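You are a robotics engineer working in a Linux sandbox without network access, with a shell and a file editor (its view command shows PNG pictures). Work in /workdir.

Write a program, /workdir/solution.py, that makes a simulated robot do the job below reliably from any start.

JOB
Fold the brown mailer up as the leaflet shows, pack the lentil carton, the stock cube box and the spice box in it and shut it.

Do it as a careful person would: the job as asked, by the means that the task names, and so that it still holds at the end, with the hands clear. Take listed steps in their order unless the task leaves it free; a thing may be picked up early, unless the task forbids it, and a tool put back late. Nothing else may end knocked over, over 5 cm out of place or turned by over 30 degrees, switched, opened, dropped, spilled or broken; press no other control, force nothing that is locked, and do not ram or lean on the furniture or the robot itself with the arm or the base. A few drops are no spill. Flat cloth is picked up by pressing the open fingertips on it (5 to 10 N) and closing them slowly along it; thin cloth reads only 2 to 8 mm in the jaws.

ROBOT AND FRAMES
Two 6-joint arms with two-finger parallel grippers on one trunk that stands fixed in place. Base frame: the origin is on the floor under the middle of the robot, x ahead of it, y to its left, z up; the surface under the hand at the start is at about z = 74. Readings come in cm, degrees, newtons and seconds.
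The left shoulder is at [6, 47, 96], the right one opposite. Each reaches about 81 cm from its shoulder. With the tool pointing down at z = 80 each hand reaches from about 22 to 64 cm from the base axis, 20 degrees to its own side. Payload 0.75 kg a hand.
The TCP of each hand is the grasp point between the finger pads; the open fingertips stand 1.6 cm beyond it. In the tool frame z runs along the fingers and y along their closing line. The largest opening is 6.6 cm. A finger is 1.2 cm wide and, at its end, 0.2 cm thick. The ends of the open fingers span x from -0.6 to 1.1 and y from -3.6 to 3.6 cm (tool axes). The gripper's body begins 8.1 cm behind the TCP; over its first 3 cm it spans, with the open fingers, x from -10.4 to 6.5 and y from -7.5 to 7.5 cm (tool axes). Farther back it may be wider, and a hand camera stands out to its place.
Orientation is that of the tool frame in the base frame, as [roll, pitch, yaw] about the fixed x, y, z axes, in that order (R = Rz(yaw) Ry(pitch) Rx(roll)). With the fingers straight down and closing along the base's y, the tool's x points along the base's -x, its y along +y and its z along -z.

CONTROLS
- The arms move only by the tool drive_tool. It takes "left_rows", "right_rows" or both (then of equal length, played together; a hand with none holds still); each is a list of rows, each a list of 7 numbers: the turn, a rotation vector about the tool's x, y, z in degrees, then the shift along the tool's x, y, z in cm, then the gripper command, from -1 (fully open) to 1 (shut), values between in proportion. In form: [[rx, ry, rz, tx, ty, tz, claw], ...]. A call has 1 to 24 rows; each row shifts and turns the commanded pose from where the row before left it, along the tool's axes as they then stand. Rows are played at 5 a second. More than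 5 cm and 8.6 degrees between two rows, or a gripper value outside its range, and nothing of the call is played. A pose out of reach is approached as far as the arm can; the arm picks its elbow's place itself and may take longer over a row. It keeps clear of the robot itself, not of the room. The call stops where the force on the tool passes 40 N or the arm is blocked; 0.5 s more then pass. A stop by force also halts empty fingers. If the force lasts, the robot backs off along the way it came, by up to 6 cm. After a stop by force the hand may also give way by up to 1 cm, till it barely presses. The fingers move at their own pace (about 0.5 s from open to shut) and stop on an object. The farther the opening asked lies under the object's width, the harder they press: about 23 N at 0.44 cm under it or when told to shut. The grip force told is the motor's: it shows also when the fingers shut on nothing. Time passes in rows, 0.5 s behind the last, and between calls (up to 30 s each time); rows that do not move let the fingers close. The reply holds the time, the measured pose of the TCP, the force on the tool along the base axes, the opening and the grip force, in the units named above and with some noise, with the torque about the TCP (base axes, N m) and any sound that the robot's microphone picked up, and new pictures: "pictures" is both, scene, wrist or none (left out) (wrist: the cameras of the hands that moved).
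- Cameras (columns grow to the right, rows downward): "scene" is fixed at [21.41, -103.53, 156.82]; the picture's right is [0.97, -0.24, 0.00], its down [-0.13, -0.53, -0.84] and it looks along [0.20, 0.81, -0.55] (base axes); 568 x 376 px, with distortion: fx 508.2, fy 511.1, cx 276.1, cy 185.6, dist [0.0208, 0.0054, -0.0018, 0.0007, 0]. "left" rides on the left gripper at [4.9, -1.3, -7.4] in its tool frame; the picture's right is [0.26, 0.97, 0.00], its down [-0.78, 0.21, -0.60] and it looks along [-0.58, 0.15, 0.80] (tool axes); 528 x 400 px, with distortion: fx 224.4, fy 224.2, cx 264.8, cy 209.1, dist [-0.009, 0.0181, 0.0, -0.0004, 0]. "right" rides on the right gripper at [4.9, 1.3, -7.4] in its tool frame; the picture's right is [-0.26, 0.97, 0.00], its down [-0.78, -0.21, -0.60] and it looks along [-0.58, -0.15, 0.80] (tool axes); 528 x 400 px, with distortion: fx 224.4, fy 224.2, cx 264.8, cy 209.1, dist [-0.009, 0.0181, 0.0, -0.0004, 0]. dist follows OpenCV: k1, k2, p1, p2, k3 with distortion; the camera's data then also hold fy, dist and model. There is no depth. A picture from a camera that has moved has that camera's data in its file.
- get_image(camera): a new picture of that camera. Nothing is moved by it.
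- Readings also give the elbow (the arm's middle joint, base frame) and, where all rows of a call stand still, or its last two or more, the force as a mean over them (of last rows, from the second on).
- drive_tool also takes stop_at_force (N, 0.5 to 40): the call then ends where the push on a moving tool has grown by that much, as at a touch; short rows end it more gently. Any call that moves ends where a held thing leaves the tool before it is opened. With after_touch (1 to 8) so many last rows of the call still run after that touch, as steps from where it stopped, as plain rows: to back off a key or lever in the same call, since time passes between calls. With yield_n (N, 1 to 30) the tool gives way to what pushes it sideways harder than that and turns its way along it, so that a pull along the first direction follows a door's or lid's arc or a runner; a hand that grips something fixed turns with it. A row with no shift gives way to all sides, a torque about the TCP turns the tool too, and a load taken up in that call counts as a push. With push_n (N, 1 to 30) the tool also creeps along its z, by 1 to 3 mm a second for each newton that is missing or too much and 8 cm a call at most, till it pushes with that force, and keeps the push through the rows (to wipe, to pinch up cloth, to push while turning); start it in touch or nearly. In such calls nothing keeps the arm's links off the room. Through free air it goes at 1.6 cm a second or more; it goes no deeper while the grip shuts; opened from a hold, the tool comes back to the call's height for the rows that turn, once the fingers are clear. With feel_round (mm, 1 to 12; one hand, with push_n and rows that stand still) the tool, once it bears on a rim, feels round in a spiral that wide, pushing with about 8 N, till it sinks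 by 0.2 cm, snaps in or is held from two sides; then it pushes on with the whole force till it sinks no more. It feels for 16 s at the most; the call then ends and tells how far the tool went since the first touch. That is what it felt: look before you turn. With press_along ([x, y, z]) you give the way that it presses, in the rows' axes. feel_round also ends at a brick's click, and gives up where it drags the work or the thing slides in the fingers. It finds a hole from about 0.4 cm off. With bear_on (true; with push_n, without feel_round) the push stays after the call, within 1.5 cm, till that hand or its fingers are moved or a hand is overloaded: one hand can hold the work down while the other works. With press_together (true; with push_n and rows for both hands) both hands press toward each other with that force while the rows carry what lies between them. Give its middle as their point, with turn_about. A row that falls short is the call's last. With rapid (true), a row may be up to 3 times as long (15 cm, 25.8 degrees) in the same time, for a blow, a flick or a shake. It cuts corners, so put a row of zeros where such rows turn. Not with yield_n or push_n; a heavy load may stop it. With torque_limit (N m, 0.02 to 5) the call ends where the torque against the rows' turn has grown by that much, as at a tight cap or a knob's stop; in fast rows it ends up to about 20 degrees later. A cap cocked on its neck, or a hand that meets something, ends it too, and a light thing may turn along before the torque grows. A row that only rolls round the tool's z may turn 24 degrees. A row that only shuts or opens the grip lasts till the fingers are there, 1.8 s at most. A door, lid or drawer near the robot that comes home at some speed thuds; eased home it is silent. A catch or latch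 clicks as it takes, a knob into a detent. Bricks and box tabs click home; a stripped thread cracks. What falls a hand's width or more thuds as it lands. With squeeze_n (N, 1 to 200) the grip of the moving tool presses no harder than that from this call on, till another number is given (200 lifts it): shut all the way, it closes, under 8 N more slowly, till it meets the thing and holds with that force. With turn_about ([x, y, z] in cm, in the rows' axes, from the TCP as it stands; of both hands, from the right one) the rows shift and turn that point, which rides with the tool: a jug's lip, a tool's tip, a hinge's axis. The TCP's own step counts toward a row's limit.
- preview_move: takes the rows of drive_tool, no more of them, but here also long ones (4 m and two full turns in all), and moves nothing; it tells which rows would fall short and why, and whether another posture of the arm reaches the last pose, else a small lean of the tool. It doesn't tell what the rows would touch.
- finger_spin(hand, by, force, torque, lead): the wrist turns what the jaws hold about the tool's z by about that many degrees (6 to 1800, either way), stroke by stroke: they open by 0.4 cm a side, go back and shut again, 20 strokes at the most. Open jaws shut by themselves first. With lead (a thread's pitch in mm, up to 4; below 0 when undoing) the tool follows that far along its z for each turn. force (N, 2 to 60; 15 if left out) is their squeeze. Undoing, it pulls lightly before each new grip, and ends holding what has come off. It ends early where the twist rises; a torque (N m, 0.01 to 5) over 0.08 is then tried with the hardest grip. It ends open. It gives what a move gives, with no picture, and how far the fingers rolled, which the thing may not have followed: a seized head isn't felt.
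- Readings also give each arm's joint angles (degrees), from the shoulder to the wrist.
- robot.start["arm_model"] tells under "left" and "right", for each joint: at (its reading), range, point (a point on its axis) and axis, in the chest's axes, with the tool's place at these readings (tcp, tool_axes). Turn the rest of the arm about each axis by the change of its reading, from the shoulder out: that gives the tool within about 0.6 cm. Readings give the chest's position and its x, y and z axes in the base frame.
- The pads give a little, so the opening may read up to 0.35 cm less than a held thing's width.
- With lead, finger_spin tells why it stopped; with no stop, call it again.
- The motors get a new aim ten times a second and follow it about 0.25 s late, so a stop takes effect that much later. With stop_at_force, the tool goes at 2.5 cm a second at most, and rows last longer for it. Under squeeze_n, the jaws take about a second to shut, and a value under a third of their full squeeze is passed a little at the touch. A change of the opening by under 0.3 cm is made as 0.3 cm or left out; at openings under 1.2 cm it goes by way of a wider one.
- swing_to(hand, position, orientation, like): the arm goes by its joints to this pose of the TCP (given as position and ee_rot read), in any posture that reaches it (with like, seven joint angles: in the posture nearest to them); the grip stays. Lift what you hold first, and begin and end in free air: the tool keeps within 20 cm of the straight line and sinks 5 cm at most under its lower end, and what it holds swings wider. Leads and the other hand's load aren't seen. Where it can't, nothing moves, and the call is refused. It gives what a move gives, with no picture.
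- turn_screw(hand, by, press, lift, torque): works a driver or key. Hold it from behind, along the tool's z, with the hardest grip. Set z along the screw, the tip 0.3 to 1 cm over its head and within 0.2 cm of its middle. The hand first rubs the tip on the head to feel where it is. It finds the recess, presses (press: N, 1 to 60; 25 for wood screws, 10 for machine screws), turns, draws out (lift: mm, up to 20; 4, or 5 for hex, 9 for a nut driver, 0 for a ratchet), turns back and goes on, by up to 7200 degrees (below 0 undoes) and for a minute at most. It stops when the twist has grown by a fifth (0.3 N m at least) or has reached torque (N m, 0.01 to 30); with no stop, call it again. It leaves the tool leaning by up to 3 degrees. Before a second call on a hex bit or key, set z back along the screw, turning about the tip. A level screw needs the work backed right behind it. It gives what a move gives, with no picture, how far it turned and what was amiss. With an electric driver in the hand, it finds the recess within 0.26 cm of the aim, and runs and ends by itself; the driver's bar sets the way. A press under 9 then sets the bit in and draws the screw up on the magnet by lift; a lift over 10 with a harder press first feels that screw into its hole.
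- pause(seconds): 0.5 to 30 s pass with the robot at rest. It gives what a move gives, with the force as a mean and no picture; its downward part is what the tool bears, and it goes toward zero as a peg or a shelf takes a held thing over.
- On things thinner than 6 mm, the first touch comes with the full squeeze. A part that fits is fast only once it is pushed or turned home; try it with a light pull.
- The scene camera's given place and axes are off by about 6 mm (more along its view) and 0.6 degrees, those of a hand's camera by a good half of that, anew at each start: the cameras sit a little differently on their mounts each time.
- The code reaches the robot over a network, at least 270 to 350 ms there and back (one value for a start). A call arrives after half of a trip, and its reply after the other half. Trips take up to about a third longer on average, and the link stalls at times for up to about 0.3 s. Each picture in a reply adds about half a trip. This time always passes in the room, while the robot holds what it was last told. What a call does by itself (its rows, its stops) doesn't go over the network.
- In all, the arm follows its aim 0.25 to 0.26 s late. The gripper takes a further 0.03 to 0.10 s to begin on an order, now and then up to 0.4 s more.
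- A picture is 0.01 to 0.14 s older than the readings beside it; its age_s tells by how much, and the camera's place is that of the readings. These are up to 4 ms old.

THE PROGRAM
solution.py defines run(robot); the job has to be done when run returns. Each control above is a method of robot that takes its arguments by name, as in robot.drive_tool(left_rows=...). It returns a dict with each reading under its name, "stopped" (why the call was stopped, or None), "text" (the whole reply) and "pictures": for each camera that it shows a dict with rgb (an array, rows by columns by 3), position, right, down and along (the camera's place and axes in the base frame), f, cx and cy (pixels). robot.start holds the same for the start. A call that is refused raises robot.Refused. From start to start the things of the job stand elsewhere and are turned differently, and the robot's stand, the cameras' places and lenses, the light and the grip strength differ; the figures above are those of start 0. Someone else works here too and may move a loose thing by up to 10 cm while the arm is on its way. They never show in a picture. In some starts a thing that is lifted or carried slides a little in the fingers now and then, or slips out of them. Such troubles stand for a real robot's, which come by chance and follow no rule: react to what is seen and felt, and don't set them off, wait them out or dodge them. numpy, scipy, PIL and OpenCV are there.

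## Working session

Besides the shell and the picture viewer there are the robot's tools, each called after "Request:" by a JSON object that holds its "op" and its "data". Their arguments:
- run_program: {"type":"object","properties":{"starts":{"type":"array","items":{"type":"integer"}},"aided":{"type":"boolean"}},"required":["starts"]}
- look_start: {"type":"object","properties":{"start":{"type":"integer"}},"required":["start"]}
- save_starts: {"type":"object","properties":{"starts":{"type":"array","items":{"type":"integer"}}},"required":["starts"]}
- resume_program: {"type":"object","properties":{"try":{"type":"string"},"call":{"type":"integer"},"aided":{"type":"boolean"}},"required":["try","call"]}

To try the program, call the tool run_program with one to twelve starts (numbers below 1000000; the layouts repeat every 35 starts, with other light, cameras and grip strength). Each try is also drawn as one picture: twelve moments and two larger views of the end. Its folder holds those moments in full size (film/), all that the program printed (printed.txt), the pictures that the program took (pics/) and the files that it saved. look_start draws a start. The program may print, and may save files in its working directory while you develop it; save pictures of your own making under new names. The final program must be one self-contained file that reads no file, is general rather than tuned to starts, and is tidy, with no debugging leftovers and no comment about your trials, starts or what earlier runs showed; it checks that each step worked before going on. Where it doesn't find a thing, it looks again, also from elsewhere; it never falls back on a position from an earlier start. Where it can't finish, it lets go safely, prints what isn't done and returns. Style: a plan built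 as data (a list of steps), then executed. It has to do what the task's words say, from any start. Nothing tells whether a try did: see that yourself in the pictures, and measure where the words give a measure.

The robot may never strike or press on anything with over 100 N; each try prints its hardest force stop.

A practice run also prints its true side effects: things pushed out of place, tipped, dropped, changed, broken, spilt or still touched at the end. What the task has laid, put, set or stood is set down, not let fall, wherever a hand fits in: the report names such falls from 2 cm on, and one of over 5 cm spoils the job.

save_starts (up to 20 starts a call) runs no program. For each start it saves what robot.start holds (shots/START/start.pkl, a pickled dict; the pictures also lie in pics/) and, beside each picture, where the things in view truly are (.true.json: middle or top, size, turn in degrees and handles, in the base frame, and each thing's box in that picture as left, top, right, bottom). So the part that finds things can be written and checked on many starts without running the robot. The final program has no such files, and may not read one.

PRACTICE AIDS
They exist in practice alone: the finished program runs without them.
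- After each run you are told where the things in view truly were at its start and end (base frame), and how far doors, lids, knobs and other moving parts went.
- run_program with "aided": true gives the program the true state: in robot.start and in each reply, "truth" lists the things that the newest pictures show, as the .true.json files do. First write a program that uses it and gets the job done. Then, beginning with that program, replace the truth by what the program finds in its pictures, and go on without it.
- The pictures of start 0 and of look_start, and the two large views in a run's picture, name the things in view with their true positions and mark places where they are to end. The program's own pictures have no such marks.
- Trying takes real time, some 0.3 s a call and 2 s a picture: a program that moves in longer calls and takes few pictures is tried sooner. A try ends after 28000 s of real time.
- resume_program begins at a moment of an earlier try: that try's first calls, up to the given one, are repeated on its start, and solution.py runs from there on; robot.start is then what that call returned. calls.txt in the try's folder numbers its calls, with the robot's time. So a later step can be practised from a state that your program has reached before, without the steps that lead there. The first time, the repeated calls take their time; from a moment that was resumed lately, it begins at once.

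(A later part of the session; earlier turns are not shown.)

```bash
cd /workdir && cat src/j_fold.py && cat exp.py && cat build.sh
```

```text
# ---------------------------------------------------------------- folding
#
# Folded card springs back by about two fifths, so each crease is bent well past the angle it is to keep.

def on_panel(name, point, **angles):
    """Where a point of the right half of the flat blank is, with the creases bent so."""
    return panel_frames({key.replace("_", " "): angle for key, angle in angles.items()})[name].out(point)


def let_set(cell, seconds):
    """Keeps a crease bent for a while, so that it takes its set."""
    cell.take(cell.robot.pause(seconds=seconds))


def press_floor(hand, spot, axes, opening, force):
    """Holds the mailer down with the fingertips on its floor."""
    hand.go(hand.at((spot[0], -12, 10), axes, opening), hand.at((*spot, 8), axes), hand.at((*spot, 1.1), axes),
            settle=0.15)
    hand.go(hand.at((*spot, 0.45), axes, pace=0.3), hand.at((*spot, 0.45), axes, push=-force * Z))


def lift_off(hand, *then):
    hand.go(hand.here(), hand.here(1.5 * Z), *then)


def leave_floor(hand):
    lift_off(hand, hand.here(8 * Z), hand.here((0, -14, 12)))


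def over_rim(hand, height, lean=37, **more):
    """A goal for the shut fingers with their lowest corner over the middle of the hand's own side wall."""
    return hand.at((-3, -9.6 + 0.5 * cosd(lean), RIM + 0.5 * sind(lean) + height), (90, lean, 0), 0, **more)


def press_rim(hand, force, lean=37):
    """The way onto the rim of the side wall, ending with that push."""
    return [over_rim(hand, 2.7, lean), over_rim(hand, 1, lean), over_rim(hand, -0.1, lean, pace=0.3),
            over_rim(hand, -0.1, lean, push=-force * Z)]


def leave_rim(hand):
    return [hand.here(), hand.here(1.5 * Z, pace=0.5), hand.here((-2, -10, 7))]


def drag_blank(cell, place):
    """Slides the blank there under the fingertips of both hands, which keep clear of its cuts and of a raised lid."""
    start, target = cell.box, on_table(*place)

    def touch(hand, z, **more):
        if cell.angles.get("back", 0) > 20:
            return hand.at((-2.5, -11.5, z), (90, 7, 0), 5, **more)
        near_robot = start.out(hand.mirror @ (2.5, -12.3, 0))[0] < 28.5
        return hand.at((8.8, -8, z) if near_robot else (2.5, -12.3, z), (90, 20, 0), 3, **more)

    def path(*heights, frame=start, **more):
        return lambda hand: [touch(hand, z, frame=frame, **more) for z in heights]

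    def drag(hand):
        first, last = (path(0.45, frame=frame, pace=0.6, push=-6 * Z)(hand)[0] for frame in (start, target))
        way = last.tip.p - first.tip.p
        return [first, last._replace(push=last.push + 2 * way / max(0.8, np.linalg.norm(way)))]
    both(cell, path(7, 4, 1), settle=0.15)
    both(cell, path(0.45, pace=0.3))
    both(cell, drag)
    cell.box = target
    both(cell, path(0.45, 4, 11, frame=target))


def lift_edge(cell, name, x, y, rock):
    """Presses the card with one fingertip, hooks its edge with the other and rocks back, to bend the edge up."""
    hand, span = cell.hands[name], 6.2

    def outer(inward, z, lean, **more):
        return hand.at((x, y + inward, z), (90, lean, 90), span, finger=-Y, **more)

    def inner(inward, z, lean, opening=span, **more):
        return hand.at((x, y + inward + span, z), (90, lean, 90), span, finger=Y, **more)._replace(opening=opening)

    hand.swing(outer(-0.9, 12, 2))
    hand.go(outer(-0.9, 6, 2), outer(-0.9, 1, 1), inner(-0.9, 0.9, 0), settle=0.15)
    hand.go(inner(-0.9, 0.3, 0, pace=0.3), inner(-0.9, 0.3, 0, push=-9 * Z))
    card = hand.fingertip(Y)[2]
    hand.go(inner(-0.9, card + 0.2, 0, pace=0.3), outer(-0.9, card - 0.1, 5, pace=0.3),
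            outer(-0.9, card - 0.3, 5, push=-9 * Z))
    table = hand.fingertip(-Y)[2]
    tilt = np.clip(np.degrees((card - table) / span) + 0.4, 0.5, 5)
    z, press = card + 0.08, 2 * Y - 24 * Z
    hand.go(outer(-0.9, table + 0.05, tilt + 1.5, push=-Z))
    for ease in (0.05, 0.13, 0.21, 0.29, 0.37):
        hand.go(outer(0.2, table + ease, tilt + 1.5, pace=0.25, push=-Z))
        if hand.fingertip(-Y)[1] > y - 0.1:
            break
    hand.go(inner(0.2, z, tilt, pace=0.2, push=-Z), inner(0.2, z, tilt, push=-24 * Z), inner(0.2, z, tilt, push=press))
    hand.go(inner(0.2, z, tilt, 0, push=press), squeeze_n=7.5)
    if hand.arm.width > span - 0.7:
        hand.go(inner(0.2, z, -4, 0, pace=2, push=press), inner(0.2, z + 0.1, -rock, 0, pace=2, push=press - 3 * Z))
    opening = min(WIDEST, hand.arm.width + 0.6)
    hand.go(hand.here(opening=opening), hand.here(0.5 * Z, opening, 0.5), squeeze_n=200)
    hand.go(hand.here((0, -0.6, 1.5), WIDEST, 0.5), inner(-0.5, 7, 0, WIDEST), inner(-0.5, 12, 0, WIDEST))


def raise_wall(cell, name, wall, skew, hold):
    """Takes a wall by its lifted ear and swings it over, while the other hand holds the floor down."""
    hand, s, top = cell.hands[name], 1 if wall == "back" else -1, 158
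    ear = f"right {wall} ear"

    def grip(angle):
        slant = np.interp(angle, (10, 60), (skew, 28))
        bend = np.interp(angle, (0, 10, 85, 100, 160), (50, 50, 0, -3, -42))
        held = Frame((s * 8.9, -10.4, CARD / 2), tool_axes((-s * sind(slant), cosd(slant), 0), (-s, 0, 0)))
        return panel_frames({wall: angle, ear: bend})[ear] @ held

    def swung(angle, peak=0, opening=0, pace=1.2):
        bending = max(0, angle - max(0, 0.55 * (max(angle, peak) - 12))) / 7.2
        inward = np.interp(angle, (0, 20, 70, 90, 120, 160), (0, 4, 6, 10, 12, 4))
        push = bending * vec(-s * sind(angle), 0, cosd(angle)) - inward * vec(s * cosd(angle), 0, sind(angle))
        return hand.at(grip(angle).p, grip(angle).R, opening, pace, push)

    def under(y, z, opening=4, pace=2.5):
        return hand.at((s * 8.9, y, z), grip(0).R, opening, pace, finger=-Z)

    press_floor(hand.other, *hold, 22)
    hand.go(hand.at((0, -26, 16), (60, 0, 0)))
    hand.swing(hand.at((s * 6, -21, 14), grip(0).R), wrist=-1)
    hand.go(under(-16.6, 6), under(-16.6, 1.5), under(-16, 0.8, pace=0.4), settle=0.15)
    hand.go(under(-11, 0.8, pace=0.7), under(-10.8, 0.9, 3, 0.1), under(-10.6, 0.9, 2, 0.1), under(-10.4, 0.9, 1, 0.1),
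            swung(0, opening=1, pace=0.3), settle=0.2)
    hand.go(swung(0), squeeze_n=200)
    if hand.arm.width < 0.08:
        raise Failed(f"the {wall} ear is not between the fingers")
    hand.go(*map(swung, np.linspace(9, 98, 10)), carrying=True)
    lift_off(hand.other, hand.other.at((-2 - s, -7, 7), (80, 25, 0)), hand.other.at((-4, -24, 11), (90, 15, 0)))
    hand.go(*map(swung, np.linspace(104, top, 10)), carrying=True)
    let_set(cell, 15)
    hand.go(*[swung(angle, top, pace=1.5) for angle in np.linspace(top, 85, 8)[1:]], swung(85)._replace(push=0 * Z))
    hand.go(hand.here(opening=3))
    hand.go(hand.here(back=9), hand.here((0, -4, 4), back=9))


def fold_ears(cell, name):
    """Sweeps this side's ears in with the shut fingers."""
    hand, first, top = cell.hands[name], -20, 166
    press_floor(hand.other, (-1.5, -4), (90, 20, 0), 3.6, 14)
    for wall, s, headings in (("back", 1, (100, 88, 72, 64)), ("front", -1, (85, 90, 102, 114))):
        ear = f"right {wall} ear"

        def behind(angle, gap=0.3, out=4.0, pace=2.5):
            spot = panel_frames({wall: cell.angles[wall], ear: angle})[ear].out((s * 8.5, -9.5 - out, -gap))
            axes = (np.interp(angle, (0, 90, 140, 170), headings), np.interp(angle, (0, 90), (42, 54)), 0)
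            return hand.at(spot, axes, 0, pace)
        if cell.angles.get(f"{name} {wall} ear", 0) < 55:
            start = behind(first, 1.6, 7)
            hand.go(hand.at((0, -21, 12), (90, 45, 0), 0), start._replace(tip=Frame(6 * Z) @ start.tip), start,
                    behind(first, 1.3), *[behind(angle, pace=1) for angle in np.linspace(first, top, 9)])
            let_set(cell, 3)
            hand.go(*[behind(angle, pace=1.5) for angle in np.linspace(top, 60, 5)],
                    behind(55, 1.5), hand.at((s * 3, -17, 9), (90, 45, 0)))
    hand.go(hand.at((0, -21, 12), (90, 45, 0)))
    leave_floor(hand.other)


def square_walls(cell):
    """Pushes the front and back walls upright, where the ears' friction on the floor keeps them."""
    hand = cell.hands["left"]
    press_floor(hand.other, (-1.8, -4.5), (90, 18, -90), 0, 16)
    axes = (75, 45, 0)
    hand.go(hand.at((-9, -16, 12), axes, 0), hand.at((-10, -8, 8), axes), hand.at((-9, -7.5, 4.5), axes),
            hand.at((-5.9, -7.5, 4.5), axes, pace=0.5), hand.at((-8, -7.5, 4.5), axes, pace=0.3),
            hand.at((-9, -16, 10), axes))
    axes = (100, 50, 0)
    hand.go(hand.at((12, -19, 11), axes), hand.at((12, -11.5, 11), axes), hand.at((5.6, -11.5, 11), axes, pace=0.5),
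            hand.at((9.5, -11.5, 11), axes, pace=0.3), hand.at((10, -19, 11), axes), hand.at((-1, -22, 13), (90, 45, 0)))
    leave_floor(hand.other)


def roll_side(cell, name):
    """Lifts the side, rolls it over the ears and presses its tabs into the floor."""
    hand, holder, x = cell.hands[name], cell.hands[name].other, -3.3
    rim_stands = cell.angles.get(holder.name + " outer", 0) > 80

    def scoop(y, z, pace=2.5):
        return hand.at((0, y, z), (90, 55, 90), 5, pace, finger=-Z)

    def raised(outer, inner):
        return scoop(*on_panel("right inner", (0, -19.92, -0.1), right_outer=outer, right_top=inner,
                               right_inner=inner)[1:], pace=1)

    def lead(y, z, opening, pace=2.5, lean=55, push=(0, 0, 0)):
        axes = rot_y(-np.interp(lean, (28, 48), (13, 0))) @ posture(90, lean, 90)
        return hand.at((x, y, z), axes, opening, pace, push, finger=Y)

    def astride(y, z, lean=0):
        return lead(y, z, (y + 10) / cosd(lean), 1, lean)

    def press_home():
        """Squeezes the two walls together, lower down if the tabs stick on the floor, and presses them into it."""
        hand.go(lead(-8.5, 2, 1.9, 0.3, 0))
        hand.go(hand.here(opening=0), squeeze_n=12)
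        if hand.arm.width > 1.2:
            hand.go(astride(-7.7, 2), astride(-7.7, 1)._replace(pace=0.3), squeeze_n=200)
            hand.go(lead(-8.5, 1, 1.5, 0.3, 0), lead(-9.5, 1, 0, 0.2, 0))
            let_set(cell, 2)
        else:
            hand.go(hand.here(-0.7 * Z, 0, 0.15, -15 * Z))
            hand.go(hand.here())
            hand.go(hand.here(opening=1.5), squeeze_n=200)

    if rim_stands:
        holder.go(*press_rim(holder, 22))
    else:
        press_floor(holder, (-1.8, -4.5), (90, 18, -90), 0, 16)
    hand.swing(hand.at((-1, -22, 14), (90, 45, 90)))
    if cell.angles.get(name + " outer", 0) < 38:
        hand.go(scoop(-23.5, 7), scoop(-23.5, 1.8), scoop(-23, 0.75, 0.4), settle=0.15)
        hand.go(scoop(-20, 0.75, 0.6), raised(10, 12), raised(22, 12), raised(40, 12), raised(64, 16), raised(40, 11),
                scoop(-22, 5.5), scoop(-23, 7))
        hand.go(lead(-23, 6.5, 0), lead(-19, 6, 0), lead(-14.5, 7, 0, 1), lead(-11.5, 7.6, 0, 0.8),
                lead(-10.6, 7.8, 1.5, 0.8))
        hand.go(lead(-9.4, 7.9, 2.5, 0.5), lead(-8.4, 7.7, 3, 0.5))
    else:
        hand.go(lead(-17, 7.9, 5.5), lead(-13, 7.9, 5.5, 1), lead(-9.5, 8.6, 5, 0.6), lead(-7.2, 8.2, 5, 0.4))
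    hand.go(lead(-7.3, 6.8, 3.9, 0.4, 46), lead(-7.3, 5.4, 3.9, 0.3, 46, -8 * Z))
    let_set(cell, 5)
    if rim_stands and holder.fingertip(Y)[2] < RIM - 0.6:
        raise Failed("the box has slid from under the holding hand")
    if hand.fingertip(Y)[2] > 5.9:
        raise Failed(f"the {name} side does not fold in")
    hand.go(*[astride(*spot) for spot in ((-7.3, 5.1, 46), (-7, 4.8, 40), (-6.5, 4.4, 30), (-6, 3.9, 20),
                                          (-5.7, 3.3, 10), (-5.6, 2.7))])
    let_set(cell, 3)
    clicks = cell.clicks
    hand.go(*[astride(*spot) for spot in ((-5.8, 2.1), (-6.1, 1.5), (-6.5, 1.1), (-6.9, 1), (-7.3, 1), (-7.7, 1.2),
                                          (-8.1, 1.4), (-8.5, 1.7))])
    if rim_stands:
        holder.go(holder.here(push=-8 * Z))
    for _ in range(6):
        with suppress(Stopped):
            press_home()
        if cell.clicks >= clicks + 2:
            break
    hand.go(hand.here(opening=2.5 if cell.clicks > clicks else WIDEST), squeeze_n=200)
    hand.go(hand.here(7.5 * Z, pace=1.5))
    hand.go(hand.at((-3.5, -16, 11), (90, 35, 90)), hand.at((-3.5, -18, 13), (90, 35, 0)))
    if rim_stands:
        holder.go(*leave_rim(holder))
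    else:
        leave_floor(holder)


def seat_sides(cell):
    both(cell, lambda hand: press_rim(hand, 15))
    both(cell, leave_rim)


def slide_box(cell, place):
    """Slides the open box there with the fingertips on its rims, or on the side that still lies flat."""
    def contact(hand, height, pace=2.5, push=0):
        if cell.angles.get(hand.name + " outer", 0) > 80:
            return over_rim(hand, height - 0.2, pace=pace, push=-push * Z)
        return hand.at((-3, -13, 0.4 + height), (90, 30, 0), 0, pace, -push * Z)
    if near(cell.box, on_table(*place), 1, 2.5):
        return
    both(cell, lambda hand: [contact(hand, 4), contact(hand, 1.2)], settle=0.2)
    both(cell, lambda hand: [contact(hand, 0, 0.3), contact(hand, 0, push=4)])
    cell.box = on_table(*place)
    both(cell, lambda hand: [contact(hand, 0, 0.8, 4)])
    both(cell, leave_rim)


FLAP_REST = 60


def bend_flap(cell):
    """Takes the tuck flap by its faces and creases it toward the inside."""
    hand, top = cell.hands["right"], 116
    held = Frame((26.18, -4.6, CARD / 2), tool_axes((-cosd(63), sind(63), 0), (sind(63), cosd(63), 0)))

    def bent(lid, flap, opening=0, back=0, **more):
        pose = panel_frames({"back": 90, "lid": lid, "flap": flap})["flap"] @ held @ Frame(-back * Z)
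        return hand.at(pose.p, pose.R, opening, **more)

    lid, flap = cell.angles["back"] + cell.angles.get("lid", 0) - 90, cell.angles.get("flap", 0)
    hand.other.go(*press_rim(hand.other, 12))
    hand.swing(bent(lid, flap, back=8))
    hand.go(bent(lid, flap, 5, back=8), bent(lid, flap, 5))
    hand.go(bent(lid, flap))
    if hand.arm.width < 0.08:
        raise Failed("the flap is not between the fingers")
    hand.go(*[bent(min(angle / 3, 3), angle, pace=1.5, push=1.2 * X) for angle in np.linspace(flap, top, 9)[1:]])
    let_set(cell, 2)
    if hand.arm.width < 0.08:
        raise Failed("the flap has slid out of the fingers")
    cell.angles["flap"] = cell.locked["flap"] = FLAP_REST
    cell.felt.add("flap")
    hand.go(*[bent(2, angle, pace=1.5) for angle in np.linspace(top, 62, 5)[1:]])
    hand.go(bent(2, 62, 3))
    hand.go(bent(2, 62, 3, back=6), hand.here((-3, -8, 0), back=6))
    hand.other.go(*leave_rim(hand.other))


def fold_wing(cell, name):
    """Sweeps a wing of the lid in, while the other hand holds the box down by the goods in it."""
    hand, holder, top = cell.hands[name], cell.hands[name].other, 165
    lid = cell.angles["back"] + cell.angles["lid"] - 90

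    def behind(angle, gap=0.3, out=3.4, load=1.0, pace=2.5):
        force = load * np.interp(angle, (60, 120), (17, 12)) / out
        wing = panel_frames({"back": 90, "lid": lid + 1.83 * force * cosd(angle), "right wing": angle})["right wing"]
        axes = (np.interp(angle, (0, 90, 140, 170), (105, 88, 72, 62)), 54, 0)
        return hand.at(wing.out((16.1, -8.72 - out, -gap)), axes, 0, pace, force * wing.R[:, 2])

    def on_goods(z, **more):
        return holder.at((-0.3, -0.7, z), (0, 19, 180), **more)

    way = [holder.at((-7, -14, 13), (30, 25, 180), 0), holder.at((-4, -2, 9), PACKING), on_goods(4)]
    holder.swing(way[0])
    holder.go(*way, on_goods(2.8), settle=0.15)
    holder.go(on_goods(2.25, pace=0.3), on_goods(2.25, push=-22 * Z))
    first = min(30, cell.angles.get(name + " wing", 0))
    hand.swing(hand.at((2, -22, 15), (100, 54, 0)))
    hand.go(hand.at((4, -21, 13), (100, 54, 0), 0), behind(0, 2.2, 7.4, 0), behind(0, 2, load=0),
            behind(first, load=0, pace=1), *[behind(angle, pace=0.6) for angle in np.linspace(first + 10, top, 10)])
    let_set(cell, 3)
    if hand.shortfall < 1.4:
        cell.felt.add(name + " wing")
    hand.go(*[behind(angle, load=max(0, (angle - 95) / (top - 95)), pace=1.5) for angle in np.linspace(top, 80, 5)],
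            behind(70, 1.5, load=0), hand.at((0, -18, 12), (90, 45, 0)), hand.at((-3, -22, 14), (90, 30, 0)))
    lift_off(holder, *reversed(way), holder.at((-8, -19, 15), (30, 25, 180)))


LID_Y, LID_LEAN = -1.0, 58


def tuck_flap(hand, lid):
    """Pinches the flap toward the lid and brings the lid down till the flap's edge is inside the front wall."""
    def pinch(lid, flap, on_flap=3.0, on_lid=3.0, gap=0.0, off=0.0, push=(0, 0), pace=2.5):
        frames = panel_frames({"back": 90, "lid": lid, "flap": flap})
        a = frames["flap"].out((23.18 + on_flap, LID_Y, -CARD / 2 - off))
        b = frames["lid"].out((23.18 - on_lid, LID_Y, -CARD / 2 - gap))
        axes = rot_y(-np.degrees(np.arctan2(b[2] - a[2], b[0] - a[0]))) @ posture(90, LID_LEAN, 180)
        return hand.at((a + b) / 2 + 0.5 * axes[:, 0], axes, min(WIDEST, np.linalg.norm(b - a)), pace,
                       frames["lid"].R @ (-push[0], 0, push[1]))

    def bend(flap, on_lid, gap):
        force = 0.072 * max(0, flap - FLAP_REST)
        return pinch(lid + force * (11.48 * cosd(flap) + 4.3) / 1.8, flap, 4.3, on_lid, gap,
                     push=(force * sind(flap), force * cosd(flap)), pace=0.7)

    start, would_slide = pinch(lid, FLAP_REST, 4.3, 0, 1.2, 1), lid > 20
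    if would_slide:
        hand.other.go(*press_rim(hand.other, 10, 60))
    hand.go(start._replace(tip=Frame(3 * Z) @ start.tip), start)
    hand.go(bend(FLAP_REST, 0.3, 1.2), bend(75, 1, 1.3), bend(88, 1.8, 1.3), bend(100, 2.4, 1), bend(114, 3, 0.4))
    hand.go(*[pinch(angle, 114, push=(np.interp(angle, (28, 52), (3, 1.5)), 1.35), pace=0.9)
              for angle in (*np.arange(lid + 8, 48, 9), 52)])
    if would_slide:
        hand.other.go(*leave_rim(hand.other))
    for flap in (122, 131, 140):
        hand.go(*[pinch(angle, flap, push=(1.5, 1.8), pace=0.5) for angle in (54, 58, 63, 68, 72)])
        if hand.shortfall < 0.65:
            return
        hand.go(pinch(55, flap, push=(1.5, 1.8), pace=0.5))
    raise Failed("the flap's edge does not go inside the front wall")


def shut_lid(cell):
    """Tucks the flap in, unless it is in already, and presses the lid home with one fingertip."""
    hand, lid = cell.hands["right"], cell.angles["back"] + cell.angles["lid"] - 90

    def on_lid(angle, opening=6, tilt=6, gap=0.15, pace=0.5, force=0):
        axes = rot_y(-tilt) @ posture(90, LID_LEAN, 180)
        spot = on_panel("lid", (20.18, LID_Y, -gap), back=90, lid=angle) + 0.5 * axes[:, 0]
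        return hand.at(spot, axes, opening, pace, -force * Z, finger=X)

    cell.locked.pop("flap", None)
    hand.swing(hand.at((3, -12, 24), (90, LID_LEAN, 180)))
    if lid < 66:
        tuck_flap(hand, lid)
        let_set(cell, 3)
        hand.go(on_lid(72, 4.2, 28, force=1), on_lid(72, 5.2, 18, force=1), on_lid(73, 6, 10, force=1))
    else:
        hand.go(on_lid(lid, gap=4, pace=2.5), on_lid(lid))
    hand.go(*[on_lid(angle, force=2) for angle in (80, 87) if angle > lid], on_lid(90, force=5))
    let_set(cell, 5)
    hand.go(on_lid(90, gap=1, pace=0.4), on_lid(90, gap=6, pace=2.5), hand.at((-3, -16, 17), (90, LID_LEAN, 180)))
TRACE={'tuck_flap','shut_lid','split'}
PLAN[29]=PLAN[29]._replace(tries=2)
_show=show
def show(cell,tag,cams=()): _show(cell,tag,('scene','left' if cell.angles.get('lid',0)<20 else 'right'))
_shut=shut_lid
def shut2(cell):
    h=cell.hands['left']
    if cell.angles['lid']<20: h.swing(h.at((-9,-24,9),(75,45,0)))
    _shut(cell)
PLAN[29]=PLAN[29]._replace(action=shut2)
#!/bin/bash
# build.sh [final | [state.pkl]] ; exp.py holds dev settings
cd /workdir
if [ "$1" = final ]; then cat src/[a-z]_*.py > solution.py; else
cat src/[a-z]_*.py src/dev.py exp.py > solution.py
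if [ -n "$1" ]; then python3 -c "
import base64,zlib
print();print('STATE=',base64.b64encode(zlib.compress(open('$1','rb').read())))" >> solution.py; fi; fi
python3 -c "import ast;ast.parse(open('solution.py').read())"
```

```bash
cd /workdir && cat src/k_plan.py && cat src/d_arm.py && cat src/e_cell.py
```

```text
# ---------------------------------------------------------------- the plan

class Step(NamedTuple):
    """What to do, how to tell that it worked, and how far (cm, degrees) the mailer may lie from its place for it."""
    words: str
    action: Callable
    arguments: tuple
    check: Callable
    tries: int = 3
    slack: tuple = (4, 15)


def folded(**ranges):
    """A check that these creases stand at angles within (least, usual, most)."""
    ranges = {name.replace("_", " "): angles for name, angles in ranges.items()}

    def check(cell, extra=()):
        look(cell, {name: usual for name, (_, usual, _) in ranges.items()}, extra)
        return all(least <= cell.angles[name] <= most for name, (least, _, most) in ranges.items())
    return check


def creased(name, **ranges):
    """A check for a crease that shows badly in pictures, so that the fingers must also have felt it give."""
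    return lambda cell: folded(**ranges)(cell) and name in cell.felt


def turned_in(name):
    """A check of this side's ears, with one more picture from where the front one is not seen on edge."""
    def check(cell):
        cell.hands[name].swing(cell.hands[name].at((2, -22, 14), (100, 15, 0)))
        return folded(**{f"{name} {wall} ear": TURNED_IN for wall in ("front", "back")})(cell, [cell.picture(name)])
    return check


def placed(place, distance=1.3, angle=3):
    def check(cell):
        look(cell)
        return near(cell.box, on_table(*place), distance, angle)
    return check


def is_locked(cell):
    """Whether both sides stand; from then on the creases of the box's body are known to be square."""
    if not folded(left_outer=SQUARE, right_outer=SQUARE)(cell):
        return False
    cell.locked = {name: 90 for name in PANELS if name.endswith(("front", "back", "ear", "outer", "top", "inner"))}
    cell.angles.update(cell.locked)
    return True


def goods_steps(words, action, check, goods):
    return [Step(words.format(good.name), action, (good,), lambda cell, good=good: check(cell, good), 4) for good in goods]


FIRST_PLACE, SECOND_PLACE, THIRD_PLACE, PACKING_PLACE = (33.8, 1.5, 14), (42.2, 3.8, 1), (41.5, 10.5, 0), (38.5, 1, 0)
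CLOSE = (1.7, 6)
LIFTED, STANDING, TURNED_IN, SQUARE = (10, 16, 40), (70, 83, 100), (55, 93, 120), (80, 90, 98)

PLAN = [
    Step("find the blank", survey, (), is_surveyed),
    *goods_steps("set the {} aside", set_aside, is_aside, GOODS),
    Step("slide the blank between the hands", drag_blank, (FIRST_PLACE,), placed(FIRST_PLACE), 7),
    Step("lift the right side's edge", lift_edge, ("right", 0, -21.97, 42), folded(right_inner=LIFTED), 5, CLOSE),
    Step("lift the right front ear", lift_edge, ("right", -8.6, -15.03, 40), folded(right_front_ear=LIFTED), 5, CLOSE),
    Step("lift the left side's edge", lift_edge, ("left", 0, -21.97, 42), folded(left_inner=LIFTED), 5, CLOSE),
    Step("lift the left back ear", lift_edge, ("left", 8.6, -15.03, 37), folded(left_back_ear=LIFTED), 5, CLOSE),
    Step("raise the back wall", raise_wall, ("left", "back", 28, ((-3, 0), (70, 35, 0), 5)),
         folded(back=STANDING, lid=(-15, 0, 15), left_back_ear=(-40, 0, 40), right_back_ear=(-40, -10, 40)), 3, CLOSE),
    Step("slide the blank outward", drag_blank, (SECOND_PLACE,), placed(SECOND_PLACE), 7),
    Step("raise the front wall", raise_wall, ("right", "front", 5, ((-1.2, -1), (82, 20, 0), 3.6)),
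         folded(front=STANDING, left_front_ear=(-40, -5, 40), right_front_ear=(-40, 0, 40))),
    Step("fold the right ears in", fold_ears, ("right",), turned_in("right")),
    Step("fold the left ears in", fold_ears, ("left",), turned_in("left")),
    Step("push the walls upright", square_walls, (), folded(front=(76, 88, 98), back=SQUARE)),
    Step("roll the left side in", roll_side, ("left",), folded(left_outer=SQUARE, left_top=(50, 88, 120), left_inner=(60, 92, 130))),
    Step("slide the box to the left", slide_box, (THIRD_PLACE,), placed(THIRD_PLACE, 1.5, 4), 4),
    Step("roll the right side in", roll_side, ("right",), folded(right_outer=SQUARE, right_top=(50, 88, 120), right_inner=(60, 92, 130))),
    Step("press the sides home", seat_sides, (), is_locked),
    Step("slide the box between the hands", slide_box, (PACKING_PLACE,), placed(PACKING_PLACE), 4),
    *goods_steps("pack the {}", pack, is_packed, (LENTILS, STOCK)),
    Step("make room between them", make_gap, (), has_gap),
    *goods_steps("pack the {}", pack, is_packed, (SPICE,)),
    Step("make room for the wings", close_up, (), has_room_for_wings, 4),
    Step("crease the tuck flap", bend_flap, (), creased("flap", lid=(-15, 1, 20))),
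    Step("fold the left wing in", fold_wing, ("left",), creased("left wing", left_wing=(55, 95, 130))),
    Step("fold the right wing in", fold_wing, ("right",), creased("right wing", right_wing=(55, 95, 130))),
    Step("set the box straight", slide_box, (PACKING_PLACE,), placed(PACKING_PLACE, 1.5, 4), 4),
    Step("shut the lid", shut_lid, (), folded(lid=(85, 90, 180), flap=(75, 90, 180))),
]


def lower_load(hand):
    """Brings a good that is still in the fingers down till it rests on something."""
    good, hand.holds = hand.holds, None
    if good and hand.arm.width > good.width - 1:
        hand.go(hand.here((0.65 - hand.fingertip(Y)[2]) * Z, pace=0.5), stop_at_force=10)


def back_off(cell):
    """Lets go of everything and draws both hands back into free air, the one that holds the mailer down last."""
    for hand in sorted(cell.hands.values(), key=lambda hand: hand.name not in cell.moved):
        for move in (lambda: lower_load(hand),
                     lambda: hand.go(hand.here(opening=WIDEST), squeeze_n=200),
                     lambda: hand.go(hand.here(0.5 * Z, pace=0.5), hand.here(0.5 * Z, back=7)),
                     lambda: hand.go(hand.here((0, -4, max(0, 13 - hand.fingertip(Y)[2]))))):
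            with suppress(Failed, cell.robot.Refused):
                move()


def carry_out(cell, step, placing=None):
    """Does a step till its check passes; returns what was amiss if it never does.

    If the mailer has left its place meanwhile, the last step that placed it is done again first.
    """
    trouble = None
    for _ in range(step.tries):
        if placing and not near(cell.box, on_table(*placing.arguments[0]), *step.slack):
            carry_out(cell, placing)
        trouble = "it does not look right"
        try:
            step.action(cell, *step.arguments)
        except (Failed, cell.robot.Refused) as error:
            trouble = str(error)
            back_off(cell)
        try:
            if step.check(cell):
                return None
        except (Failed, cell.robot.Refused) as error:
            trouble = str(error)
            back_off(cell)
    return trouble


def run(robot):
    cell, placing = Cell(robot), None
    for number, step in enumerate(PLAN):
        places = step.action in (drag_blank, slide_box)
        trouble = carry_out(cell, step, None if places else placing)
        if trouble:
            print(f"Could not {step.words}: {trouble}.")
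            print("Not done: " + "; ".join(left.words for left in PLAN[number:]) + ".")
            return
        placing = step if places else placing
    print("The mailer is folded, packed and shut.")

# ---------------------------------------------------------------- arms

JOINTS = [0, 1, 3, 4, 5, 6]
TIP = Frame([0.4, 0, 1.68])
WIDEST = 6.6
FRICTION = vec(0.15, 0, 0.38, 0.17, 0.21, 0.12)
FRICTION_PER_LEVER = vec(0, 0.0165, 0, 0, 0, 0)
SAG_PER_LEVER = vec(0, 0.022, 0.016, 0.047, 0.025, 0)
STIFFNESS = vec(110, 670, 575, 200, 95, 26)


def read_frame(reply, hand):
    roll, pitch, yaw = reply[hand + "_ee_rot"]
    return Frame(reply[hand + "_position"], rot_z(yaw) @ rot_y(pitch) @ rot_x(roll))


def roll_pitch_yaw(R):
    return np.degrees([np.arctan2(R[2, 1], R[2, 2]), -np.arcsin(R[2, 0]), np.arctan2(R[1, 0], R[0, 0])]).tolist()


class Arm:
    """The kinematics of one arm, and what has been learnt about how far its readings are off."""

    def __init__(self, hand, start):
        model = start["arm_model"][hand]
        chest = Frame(start["chest position"], nearest_rotation(np.array(start["chest axes"]).T))
        self.hand = hand
        self.rest = np.array(model["at"])[JOINTS]
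        self.limits = np.array(model["range"])[JOINTS]
        self.points = chest.out(np.array(model["point"])[JOINTS])
        self.axes = unit(np.array(model["axis"])[JOINTS] @ chest.R.T)
        self.rest_tool = chest @ Frame(model["tcp"], nearest_rotation(np.array(model["tool_axes"]).T))
        self.errors = np.zeros(12)
        self.joints = self.rest
        self.read(start)
        self.mount = self.nominal(self.joints).inverse() @ given_frame(start["pictures"][hand])
        self.command = read_frame(start, hand)
        self.aim = self.joints.copy()
        self.lag = np.zeros(6)
        self.push = np.zeros(3)
        self.opening = WIDEST

    def read(self, reply):
        guess = np.array(reply[self.hand + "_joint angles"])[JOINTS]
        exact, _ = self.solve(read_frame(reply, self.hand), guess)
        self.joints = exact if abs(exact - guess).max() < 1 else guess
        self.width = reply[self.hand + "_width"]
        self.force = np.array(reply[self.hand + "_wrist_force"])

    def chain(self, joints):
        frame, points, axes = Frame(), [], []
        for point, axis, angle in zip(self.points, self.axes, joints - self.rest):
            points.append(frame.out(point))
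            axes.append(frame.R @ axis)
            R = turn(axis * angle)
            frame = frame @ Frame(point - R @ point, R)
        return frame @ self.rest_tool, np.array(points), np.array(axes)

    def nominal(self, joints):
        return self.chain(joints)[0]

    def solve(self, tool, joints):
        """Joint angles near the given ones that put the tool there, and by how much they miss."""
        for _ in range(60):
            now, points, axes = self.chain(joints)
            miss = np.r_[tool.p - now.p, 20 * np.radians(rotvec(tool.R @ now.R.T))]
            if np.linalg.norm(miss) < 0.003:
                break
            J = np.r_[np.cross(axes, now.p - points).T, 20 * axes.T]
            step = np.degrees(np.linalg.solve(J.T @ J + 0.3 * np.eye(6), J.T @ miss))
            joints = np.clip(joints + step * min(1, 15 / abs(step).max()), *self.limits.T)
        return joints, np.linalg.norm(miss)

    def levers(self, joints):
        """The lever of the hand's weight about each joint."""
        tool, points, axes = self.chain(joints)
        return (np.cross(tool.out([0, 0, -10]) - points, [0, 0, -1]) * axes).sum(axis=1)

    def friction(self, joints):
        """By how much each joint trails its command."""
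        return FRICTION + FRICTION_PER_LEVER * abs(self.levers(joints))

    def lead(self, lag, joints, new):
        """How far the command has to be ahead of each joint after this step."""
        friction = self.friction(new)
        return np.clip(lag + 8 * (new - joints), -friction, friction)

    def slip(self, joints, errors):
        """True minus read joint angles: an offset for each, and a sag that grows with the lever of the hand."""
        sag = np.zeros(6)
        sag[[1, 2, 4]] = errors[6:9] * self.levers(joints)[[1, 2, 4]] / (50, 30, 10)
        return errors[:6] + sag

    def true_tool(self, joints, errors=None):
        errors = self.errors if errors is None else errors
        return self.nominal(joints + self.slip(joints, errors)) @ Frame(errors[9:12])

    def joints_for(self, tip, near):
        """The readings at which the fingertips truly stand there."""
        true, miss = self.solve(tip @ TIP.inverse() @ Frame(-self.errors[9:12]), near + self.slip(near, self.errors))
        return true - self.slip(true - self.errors[:6], self.errors), miss

    def posture_for(self, tip, wrist=1):
        """Readings for that pose with the wrist bent the usual way (1) or the other way (-1), if there are any."""
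        for roll in (0, -120, 120):
            joints, miss = self.joints_for(tip, vec(35, 30, 110, 30 if wrist > 0 else -90, 45 * wrist, roll))
            if miss < 0.1 and joints[4] * wrist > 0:
                return joints
        return None

    def margin(self, tip):
        """How many degrees that pose lies from the joints' limits and from a straight or twisted wrist."""
        joints = self.posture_for(tip)
        if joints is None:
            return -1
        return min(joints[4], 135 - abs(joints[3]), *(joints - self.limits[:, 0]), *(self.limits[:, 1] - joints))

    def command_for(self, joints, lag, push):
        """The pose to ask for, so that the soft joints come to these angles and the tips push with that force."""
        tool, points, axes = self.chain(joints)
        give = np.cross(axes, tool.out(TIP.p) - points) @ push / STIFFNESS
        return self.nominal(joints + lag - SAG_PER_LEVER * self.levers(joints) + give)

    def row_to(self, frame, opening):
        """The row of drive_tool that takes the command there, or as far as one row may."""
        step = self.command.inverse() @ frame
        spin = rotvec(step.R)
        share = min(1, 8.5 / max(np.linalg.norm(spin), 1e-9), 4.9 / max(np.linalg.norm(step.p), 1e-9))
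        self.command, self.opening = self.command.nudged(share * np.r_[step.p, spin]), opening
        return np.r_[share * spin, share * step.p, np.clip(1 - 2 * opening / WIDEST, -1, 1)].tolist()

    @property
    def tip(self):
        return self.true_tool(self.joints) @ TIP


# ---------------------------------------------------------------- moving and looking

class Stopped(Failed):
    """A move ended early."""


class Goal(NamedTuple):
    """Where the fingertips are to be, how far open, how fast they go there (cm a row) and their push (N)."""
    tip: Frame
    opening: float = None
    pace: float = 2.5
    push: np.ndarray = np.zeros(3)


class Cell:
    """The robot, with its estimates of its own errors and of where the mailer is."""

    def __init__(self, robot):
        self.robot = robot
        self.reply = robot.start
        self.arms = {hand: Arm(hand, robot.start) for hand in HANDS}
        self.hands = {hand: Hand(self, hand) for hand in HANDS}
        self.scene = given_frame(robot.start["pictures"]["scene"])
        self.balance = {camera: Picture(data, given_frame(data)).white_balance()
                        for camera, data in robot.start["pictures"].items()}
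        self.box = None
        self.angles = {}
        self.locked = {}
        self.felt = set()
        self.goods = {}
        self.inside = []
        self.views = []
        self.clicks = 0
        self.moved = ()

    def take(self, reply):
        self.clicks += "".join(re.findall("heard: .*", reply.get("text", ""))).count("click")
        if "left_position" in reply:
            self.reply = reply
            for arm in self.arms.values():
                arm.read(reply)
        return reply

    def picture(self, camera, reply=None):
        data = (reply or self.take(self.robot.get_image(camera=camera)))["pictures"][camera]
        if camera == "scene":
            return Picture(data, self.scene, balance=self.balance[camera])
        arm = self.arms[camera]
        return Picture(data, arm.true_tool(arm.joints) @ arm.mount, camera, arm.joints, self.balance[camera])

    def planned_tip(self, hand):
        arm = self.arms[hand]
        return arm.true_tool(arm.aim) @ TIP

    def sample_paths(self, paths):
        """One (tip, opening, push) a row for each hand.

        The hands pass their n-th goals together, and wait at sharp corners, which the trailing arm would cut.
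        """
        rows = {hand: [] for hand in paths}
        last = {hand: (self.planned_tip(hand), self.arms[hand].opening, self.arms[hand].push) for hand in paths}
        speeds = np.zeros((len(paths), 3))
        for index in range(max(map(len, paths.values()))):
            goals = {hand: path[min(index, len(path) - 1)] for hand, path in paths.items()}
            count = 1
            for hand, goal in goals.items():
                tip, _, push = last[hand]
                swing = np.linalg.norm(rotvec(tip.R.T @ goal.tip.R)) / min(7.0, 2 + 3 * goal.pace)
                travel = np.linalg.norm(goal.tip.p - tip.p) / goal.pace
                count = max(count, int(np.ceil(max(travel, swing, np.linalg.norm(goal.push - push) / 3) - 1e-6)))
            before, speeds = speeds, np.array([goal.tip.p - last[hand][0].p for hand, goal in goals.items()]) / count
            jolt = np.minimum(np.linalg.norm(speeds - before, axis=1), 1.4 * np.linalg.norm(before, axis=1)).max()
            for hand, goal in goals.items():
                tip, opening, push = last[hand]
                rows[hand] += [last[hand]] * int(jolt / 1.3)
                last[hand] = (goal.tip, opening if goal.opening is None else goal.opening, goal.push)
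                rows[hand] += [(tip.toward(goal.tip, share), last[hand][1], push + share * (goal.push - push))
                               for share in np.arange(1, count + 1) / count]
        return rows

    def play(self, commands, carrying=False, **options):
        """Sends the hands through these commanded (frame, opening) pairs.

        Card may slide out of the fingers on the way; the move then goes on from where it stopped.
        """
        while any(commands.values()):
            rows = {hand + "_rows": [self.arms[hand].row_to(*command) for command in frames[:24]]
                    for hand, frames in commands.items()}
            reply = self.take(self.robot.drive_tool(pictures="none", **rows, **options))
            played = 24
            if reply["stopped"] or "out of reach" in reply["text"]:
                slid = re.search(r"row (\d+).*held thing left", reply["stopped"] or "")
                if carrying or not slid:
                    self.forget_aims()
                    raise Stopped(reply["stopped"] or "a pose was out of reach")
                played, count = int(slid.group(1)) - 1, max(map(len, commands.values()))
                for hand, arm in self.arms.items():
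                    moved = hand in commands
                    commands.setdefault(hand, [(arm.command, arm.opening)] * count)
                    arm.command = arm.command_for(arm.joints, 0, np.zeros(3)) if moved else read_frame(reply, hand)
            commands = {hand: frames[played:] for hand, frames in commands.items()}

    def move(self, settle=0, **given):
        """Moves through a list of goals for each hand named, leading each joint by its friction."""
        paths = {hand: given.pop(hand) for hand in HANDS if hand in given}
        commands, ends, self.moved = {}, {}, tuple(paths)
        for hand, rows in self.sample_paths(paths).items():
            arm, commands[hand] = self.arms[hand], []
            joints, lag = arm.aim, arm.lag
            for tip, opening, push in rows:
                new, miss = arm.joints_for(tip, joints)
                if miss > 0.5:
                    raise Failed(f"the {hand} hand cannot reach {np.round(tip.p, 1)}")
                joints, lag = new, arm.lead(lag, joints, new)
                commands[hand].append((arm.command_for(joints, lag, push), opening))
            ends[hand] = (joints, lag, push)
        for hand, end in ends.items():
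            self.arms[hand].aim, self.arms[hand].lag, self.arms[hand].push = end
        self.play(commands, **given)
        if settle:
            self.settle(paths, settle)

    def swing(self, hand, tip, wrist=1):
        """Goes there by the joints, which also tells exactly what pose the arm is commanded to."""
        arm = self.arms[hand]
        joints = arm.posture_for(tip, wrist)
        if joints is None:
            raise Failed(f"the {hand} hand cannot reach {np.round(tip.p, 1)}")
        lag = arm.lead(0, arm.joints, joints)
        command = arm.command_for(joints, lag, np.zeros(3))
        reply = self.take(self.robot.swing_to(hand=hand, position=command.p.tolist(),
                                              orientation=roll_pitch_yaw(command.R),
                                              like=np.insert(joints, 2, 0).tolist()))
        arm.command, arm.aim, arm.lag, arm.push = command, joints, lag, np.zeros(3)
        if reply["stopped"]:
            self.forget_aims()
            raise Stopped(reply["stopped"])

    def forget_aims(self):
        """After a stop both arms are told to stay where they are."""
        for hand, arm in self.arms.items():
            arm.command, arm.aim = read_frame(self.reply, hand), arm.joints
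            arm.lag, arm.push = np.zeros(6), np.zeros(3)

    def settle(self, hands, tolerance):
        """Pushes the joints that friction has left short of their aim."""
        for _ in range(5):
            commands = {}
            for hand in hands:
                arm = self.arms[hand]
                if self.hands[hand].shortfall > tolerance:
                    short, friction = arm.aim - arm.joints, arm.friction(arm.aim)
                    leading = np.sign(short) * arm.lag > 0.6 * friction
                    pushed = np.where(leading, arm.lag + short, 0.85 * np.sign(short) * friction)
                    arm.lag = np.clip(np.where(abs(short) > 0.04, pushed, arm.lag), -friction - 1, friction + 1)
                    commands[hand] = [(arm.command_for(arm.aim, arm.lag, arm.push), arm.opening)]
            if not commands:
                return
            self.play(commands)


def tool_axes(pointing, camera_side):
    """The tool's axes with the fingers pointing that way and the hand camera toward that side."""
    z = unit(pointing)
    y = unit(np.cross(z, camera_side))
    return np.array([np.cross(y, z), y, z]).T


def posture(heading, lean=0.0, roll=0.0):
    """Fingers leaning by `lean` toward `heading` with the camera behind them, then rolled about themselves."""
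    return rot_z(heading) @ rot_y(-lean) @ np.diag([-1.0, 1, -1]) @ rot_z(roll)


MIRROR = np.diag([1.0, -1, 1])


class Hand:
    """One hand at the mailer.  Poses are written for the right hand and mirrored for the left."""

    def __init__(self, cell, name):
        self.cell, self.name, self.arm = cell, name, cell.arms[name]
        self.mirror = np.eye(3) if name == "right" else MIRROR
        self.holds = None

    @property
    def other(self):
        return self.cell.hands["left" if self.name == "right" else "right"]

    def at(self, p, axes, opening=None, pace=2.5, push=(0, 0, 0), finger=None, frame=None):
        """A goal in the mailer's frame for the point between the tips, or for the tip that lies toward `finger`."""
        frame = frame or self.cell.box
        R = axes if np.ndim(axes) == 2 else posture(*axes)
        if finger is not None:
            p = p - np.sign(R[:, 1] @ finger) * R[:, 1] * opening / 2
        tip = Frame(self.mirror @ p, self.mirror @ R @ self.mirror)
        return Goal(frame @ tip, opening, pace, frame.R @ self.mirror @ push)

    def here(self, shift=(0, 0, 0), opening=None, pace=2.5, push=(0, 0, 0), back=0.0):
        """A goal next to the present aim: shifted in the mailer's axes, and drawn back along the fingers."""
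        tip, axes = self.cell.planned_tip(self.name), self.cell.box.R @ self.mirror
        return Goal(Frame(tip.p + axes @ shift - back * tip.R[:, 2], tip.R), opening, pace, axes @ push)

    def fingertip(self, finger):
        """Where in the mailer's frame the tip is that lies toward `finger`."""
        tip = self.cell.box.inverse() @ self.arm.tip
        side = np.sign(tip.R[:, 1] @ self.mirror @ finger)
        return self.mirror @ tip.out(side * Y * self.arm.width / 2)

    @property
    def is_over_box(self):
        return (abs(self.cell.box.into(self.arm.tip.p)) < (8, 13, 14)).all()

    @property
    def shortfall(self):
        return np.linalg.norm(self.arm.tip.p - self.cell.planned_tip(self.name).p)

    def go(self, *goals, **options):
        self.cell.move(**{self.name: goals}, **options)

    def swing(self, goal, wrist=1):
        self.cell.swing(self.name, goal.tip, wrist)


def both(cell, path, **options):
    """Moves both hands along the same path, mirrored."""
    cell.move(**{name: path(hand) for name, hand in cell.hands.items()}, **options)
```

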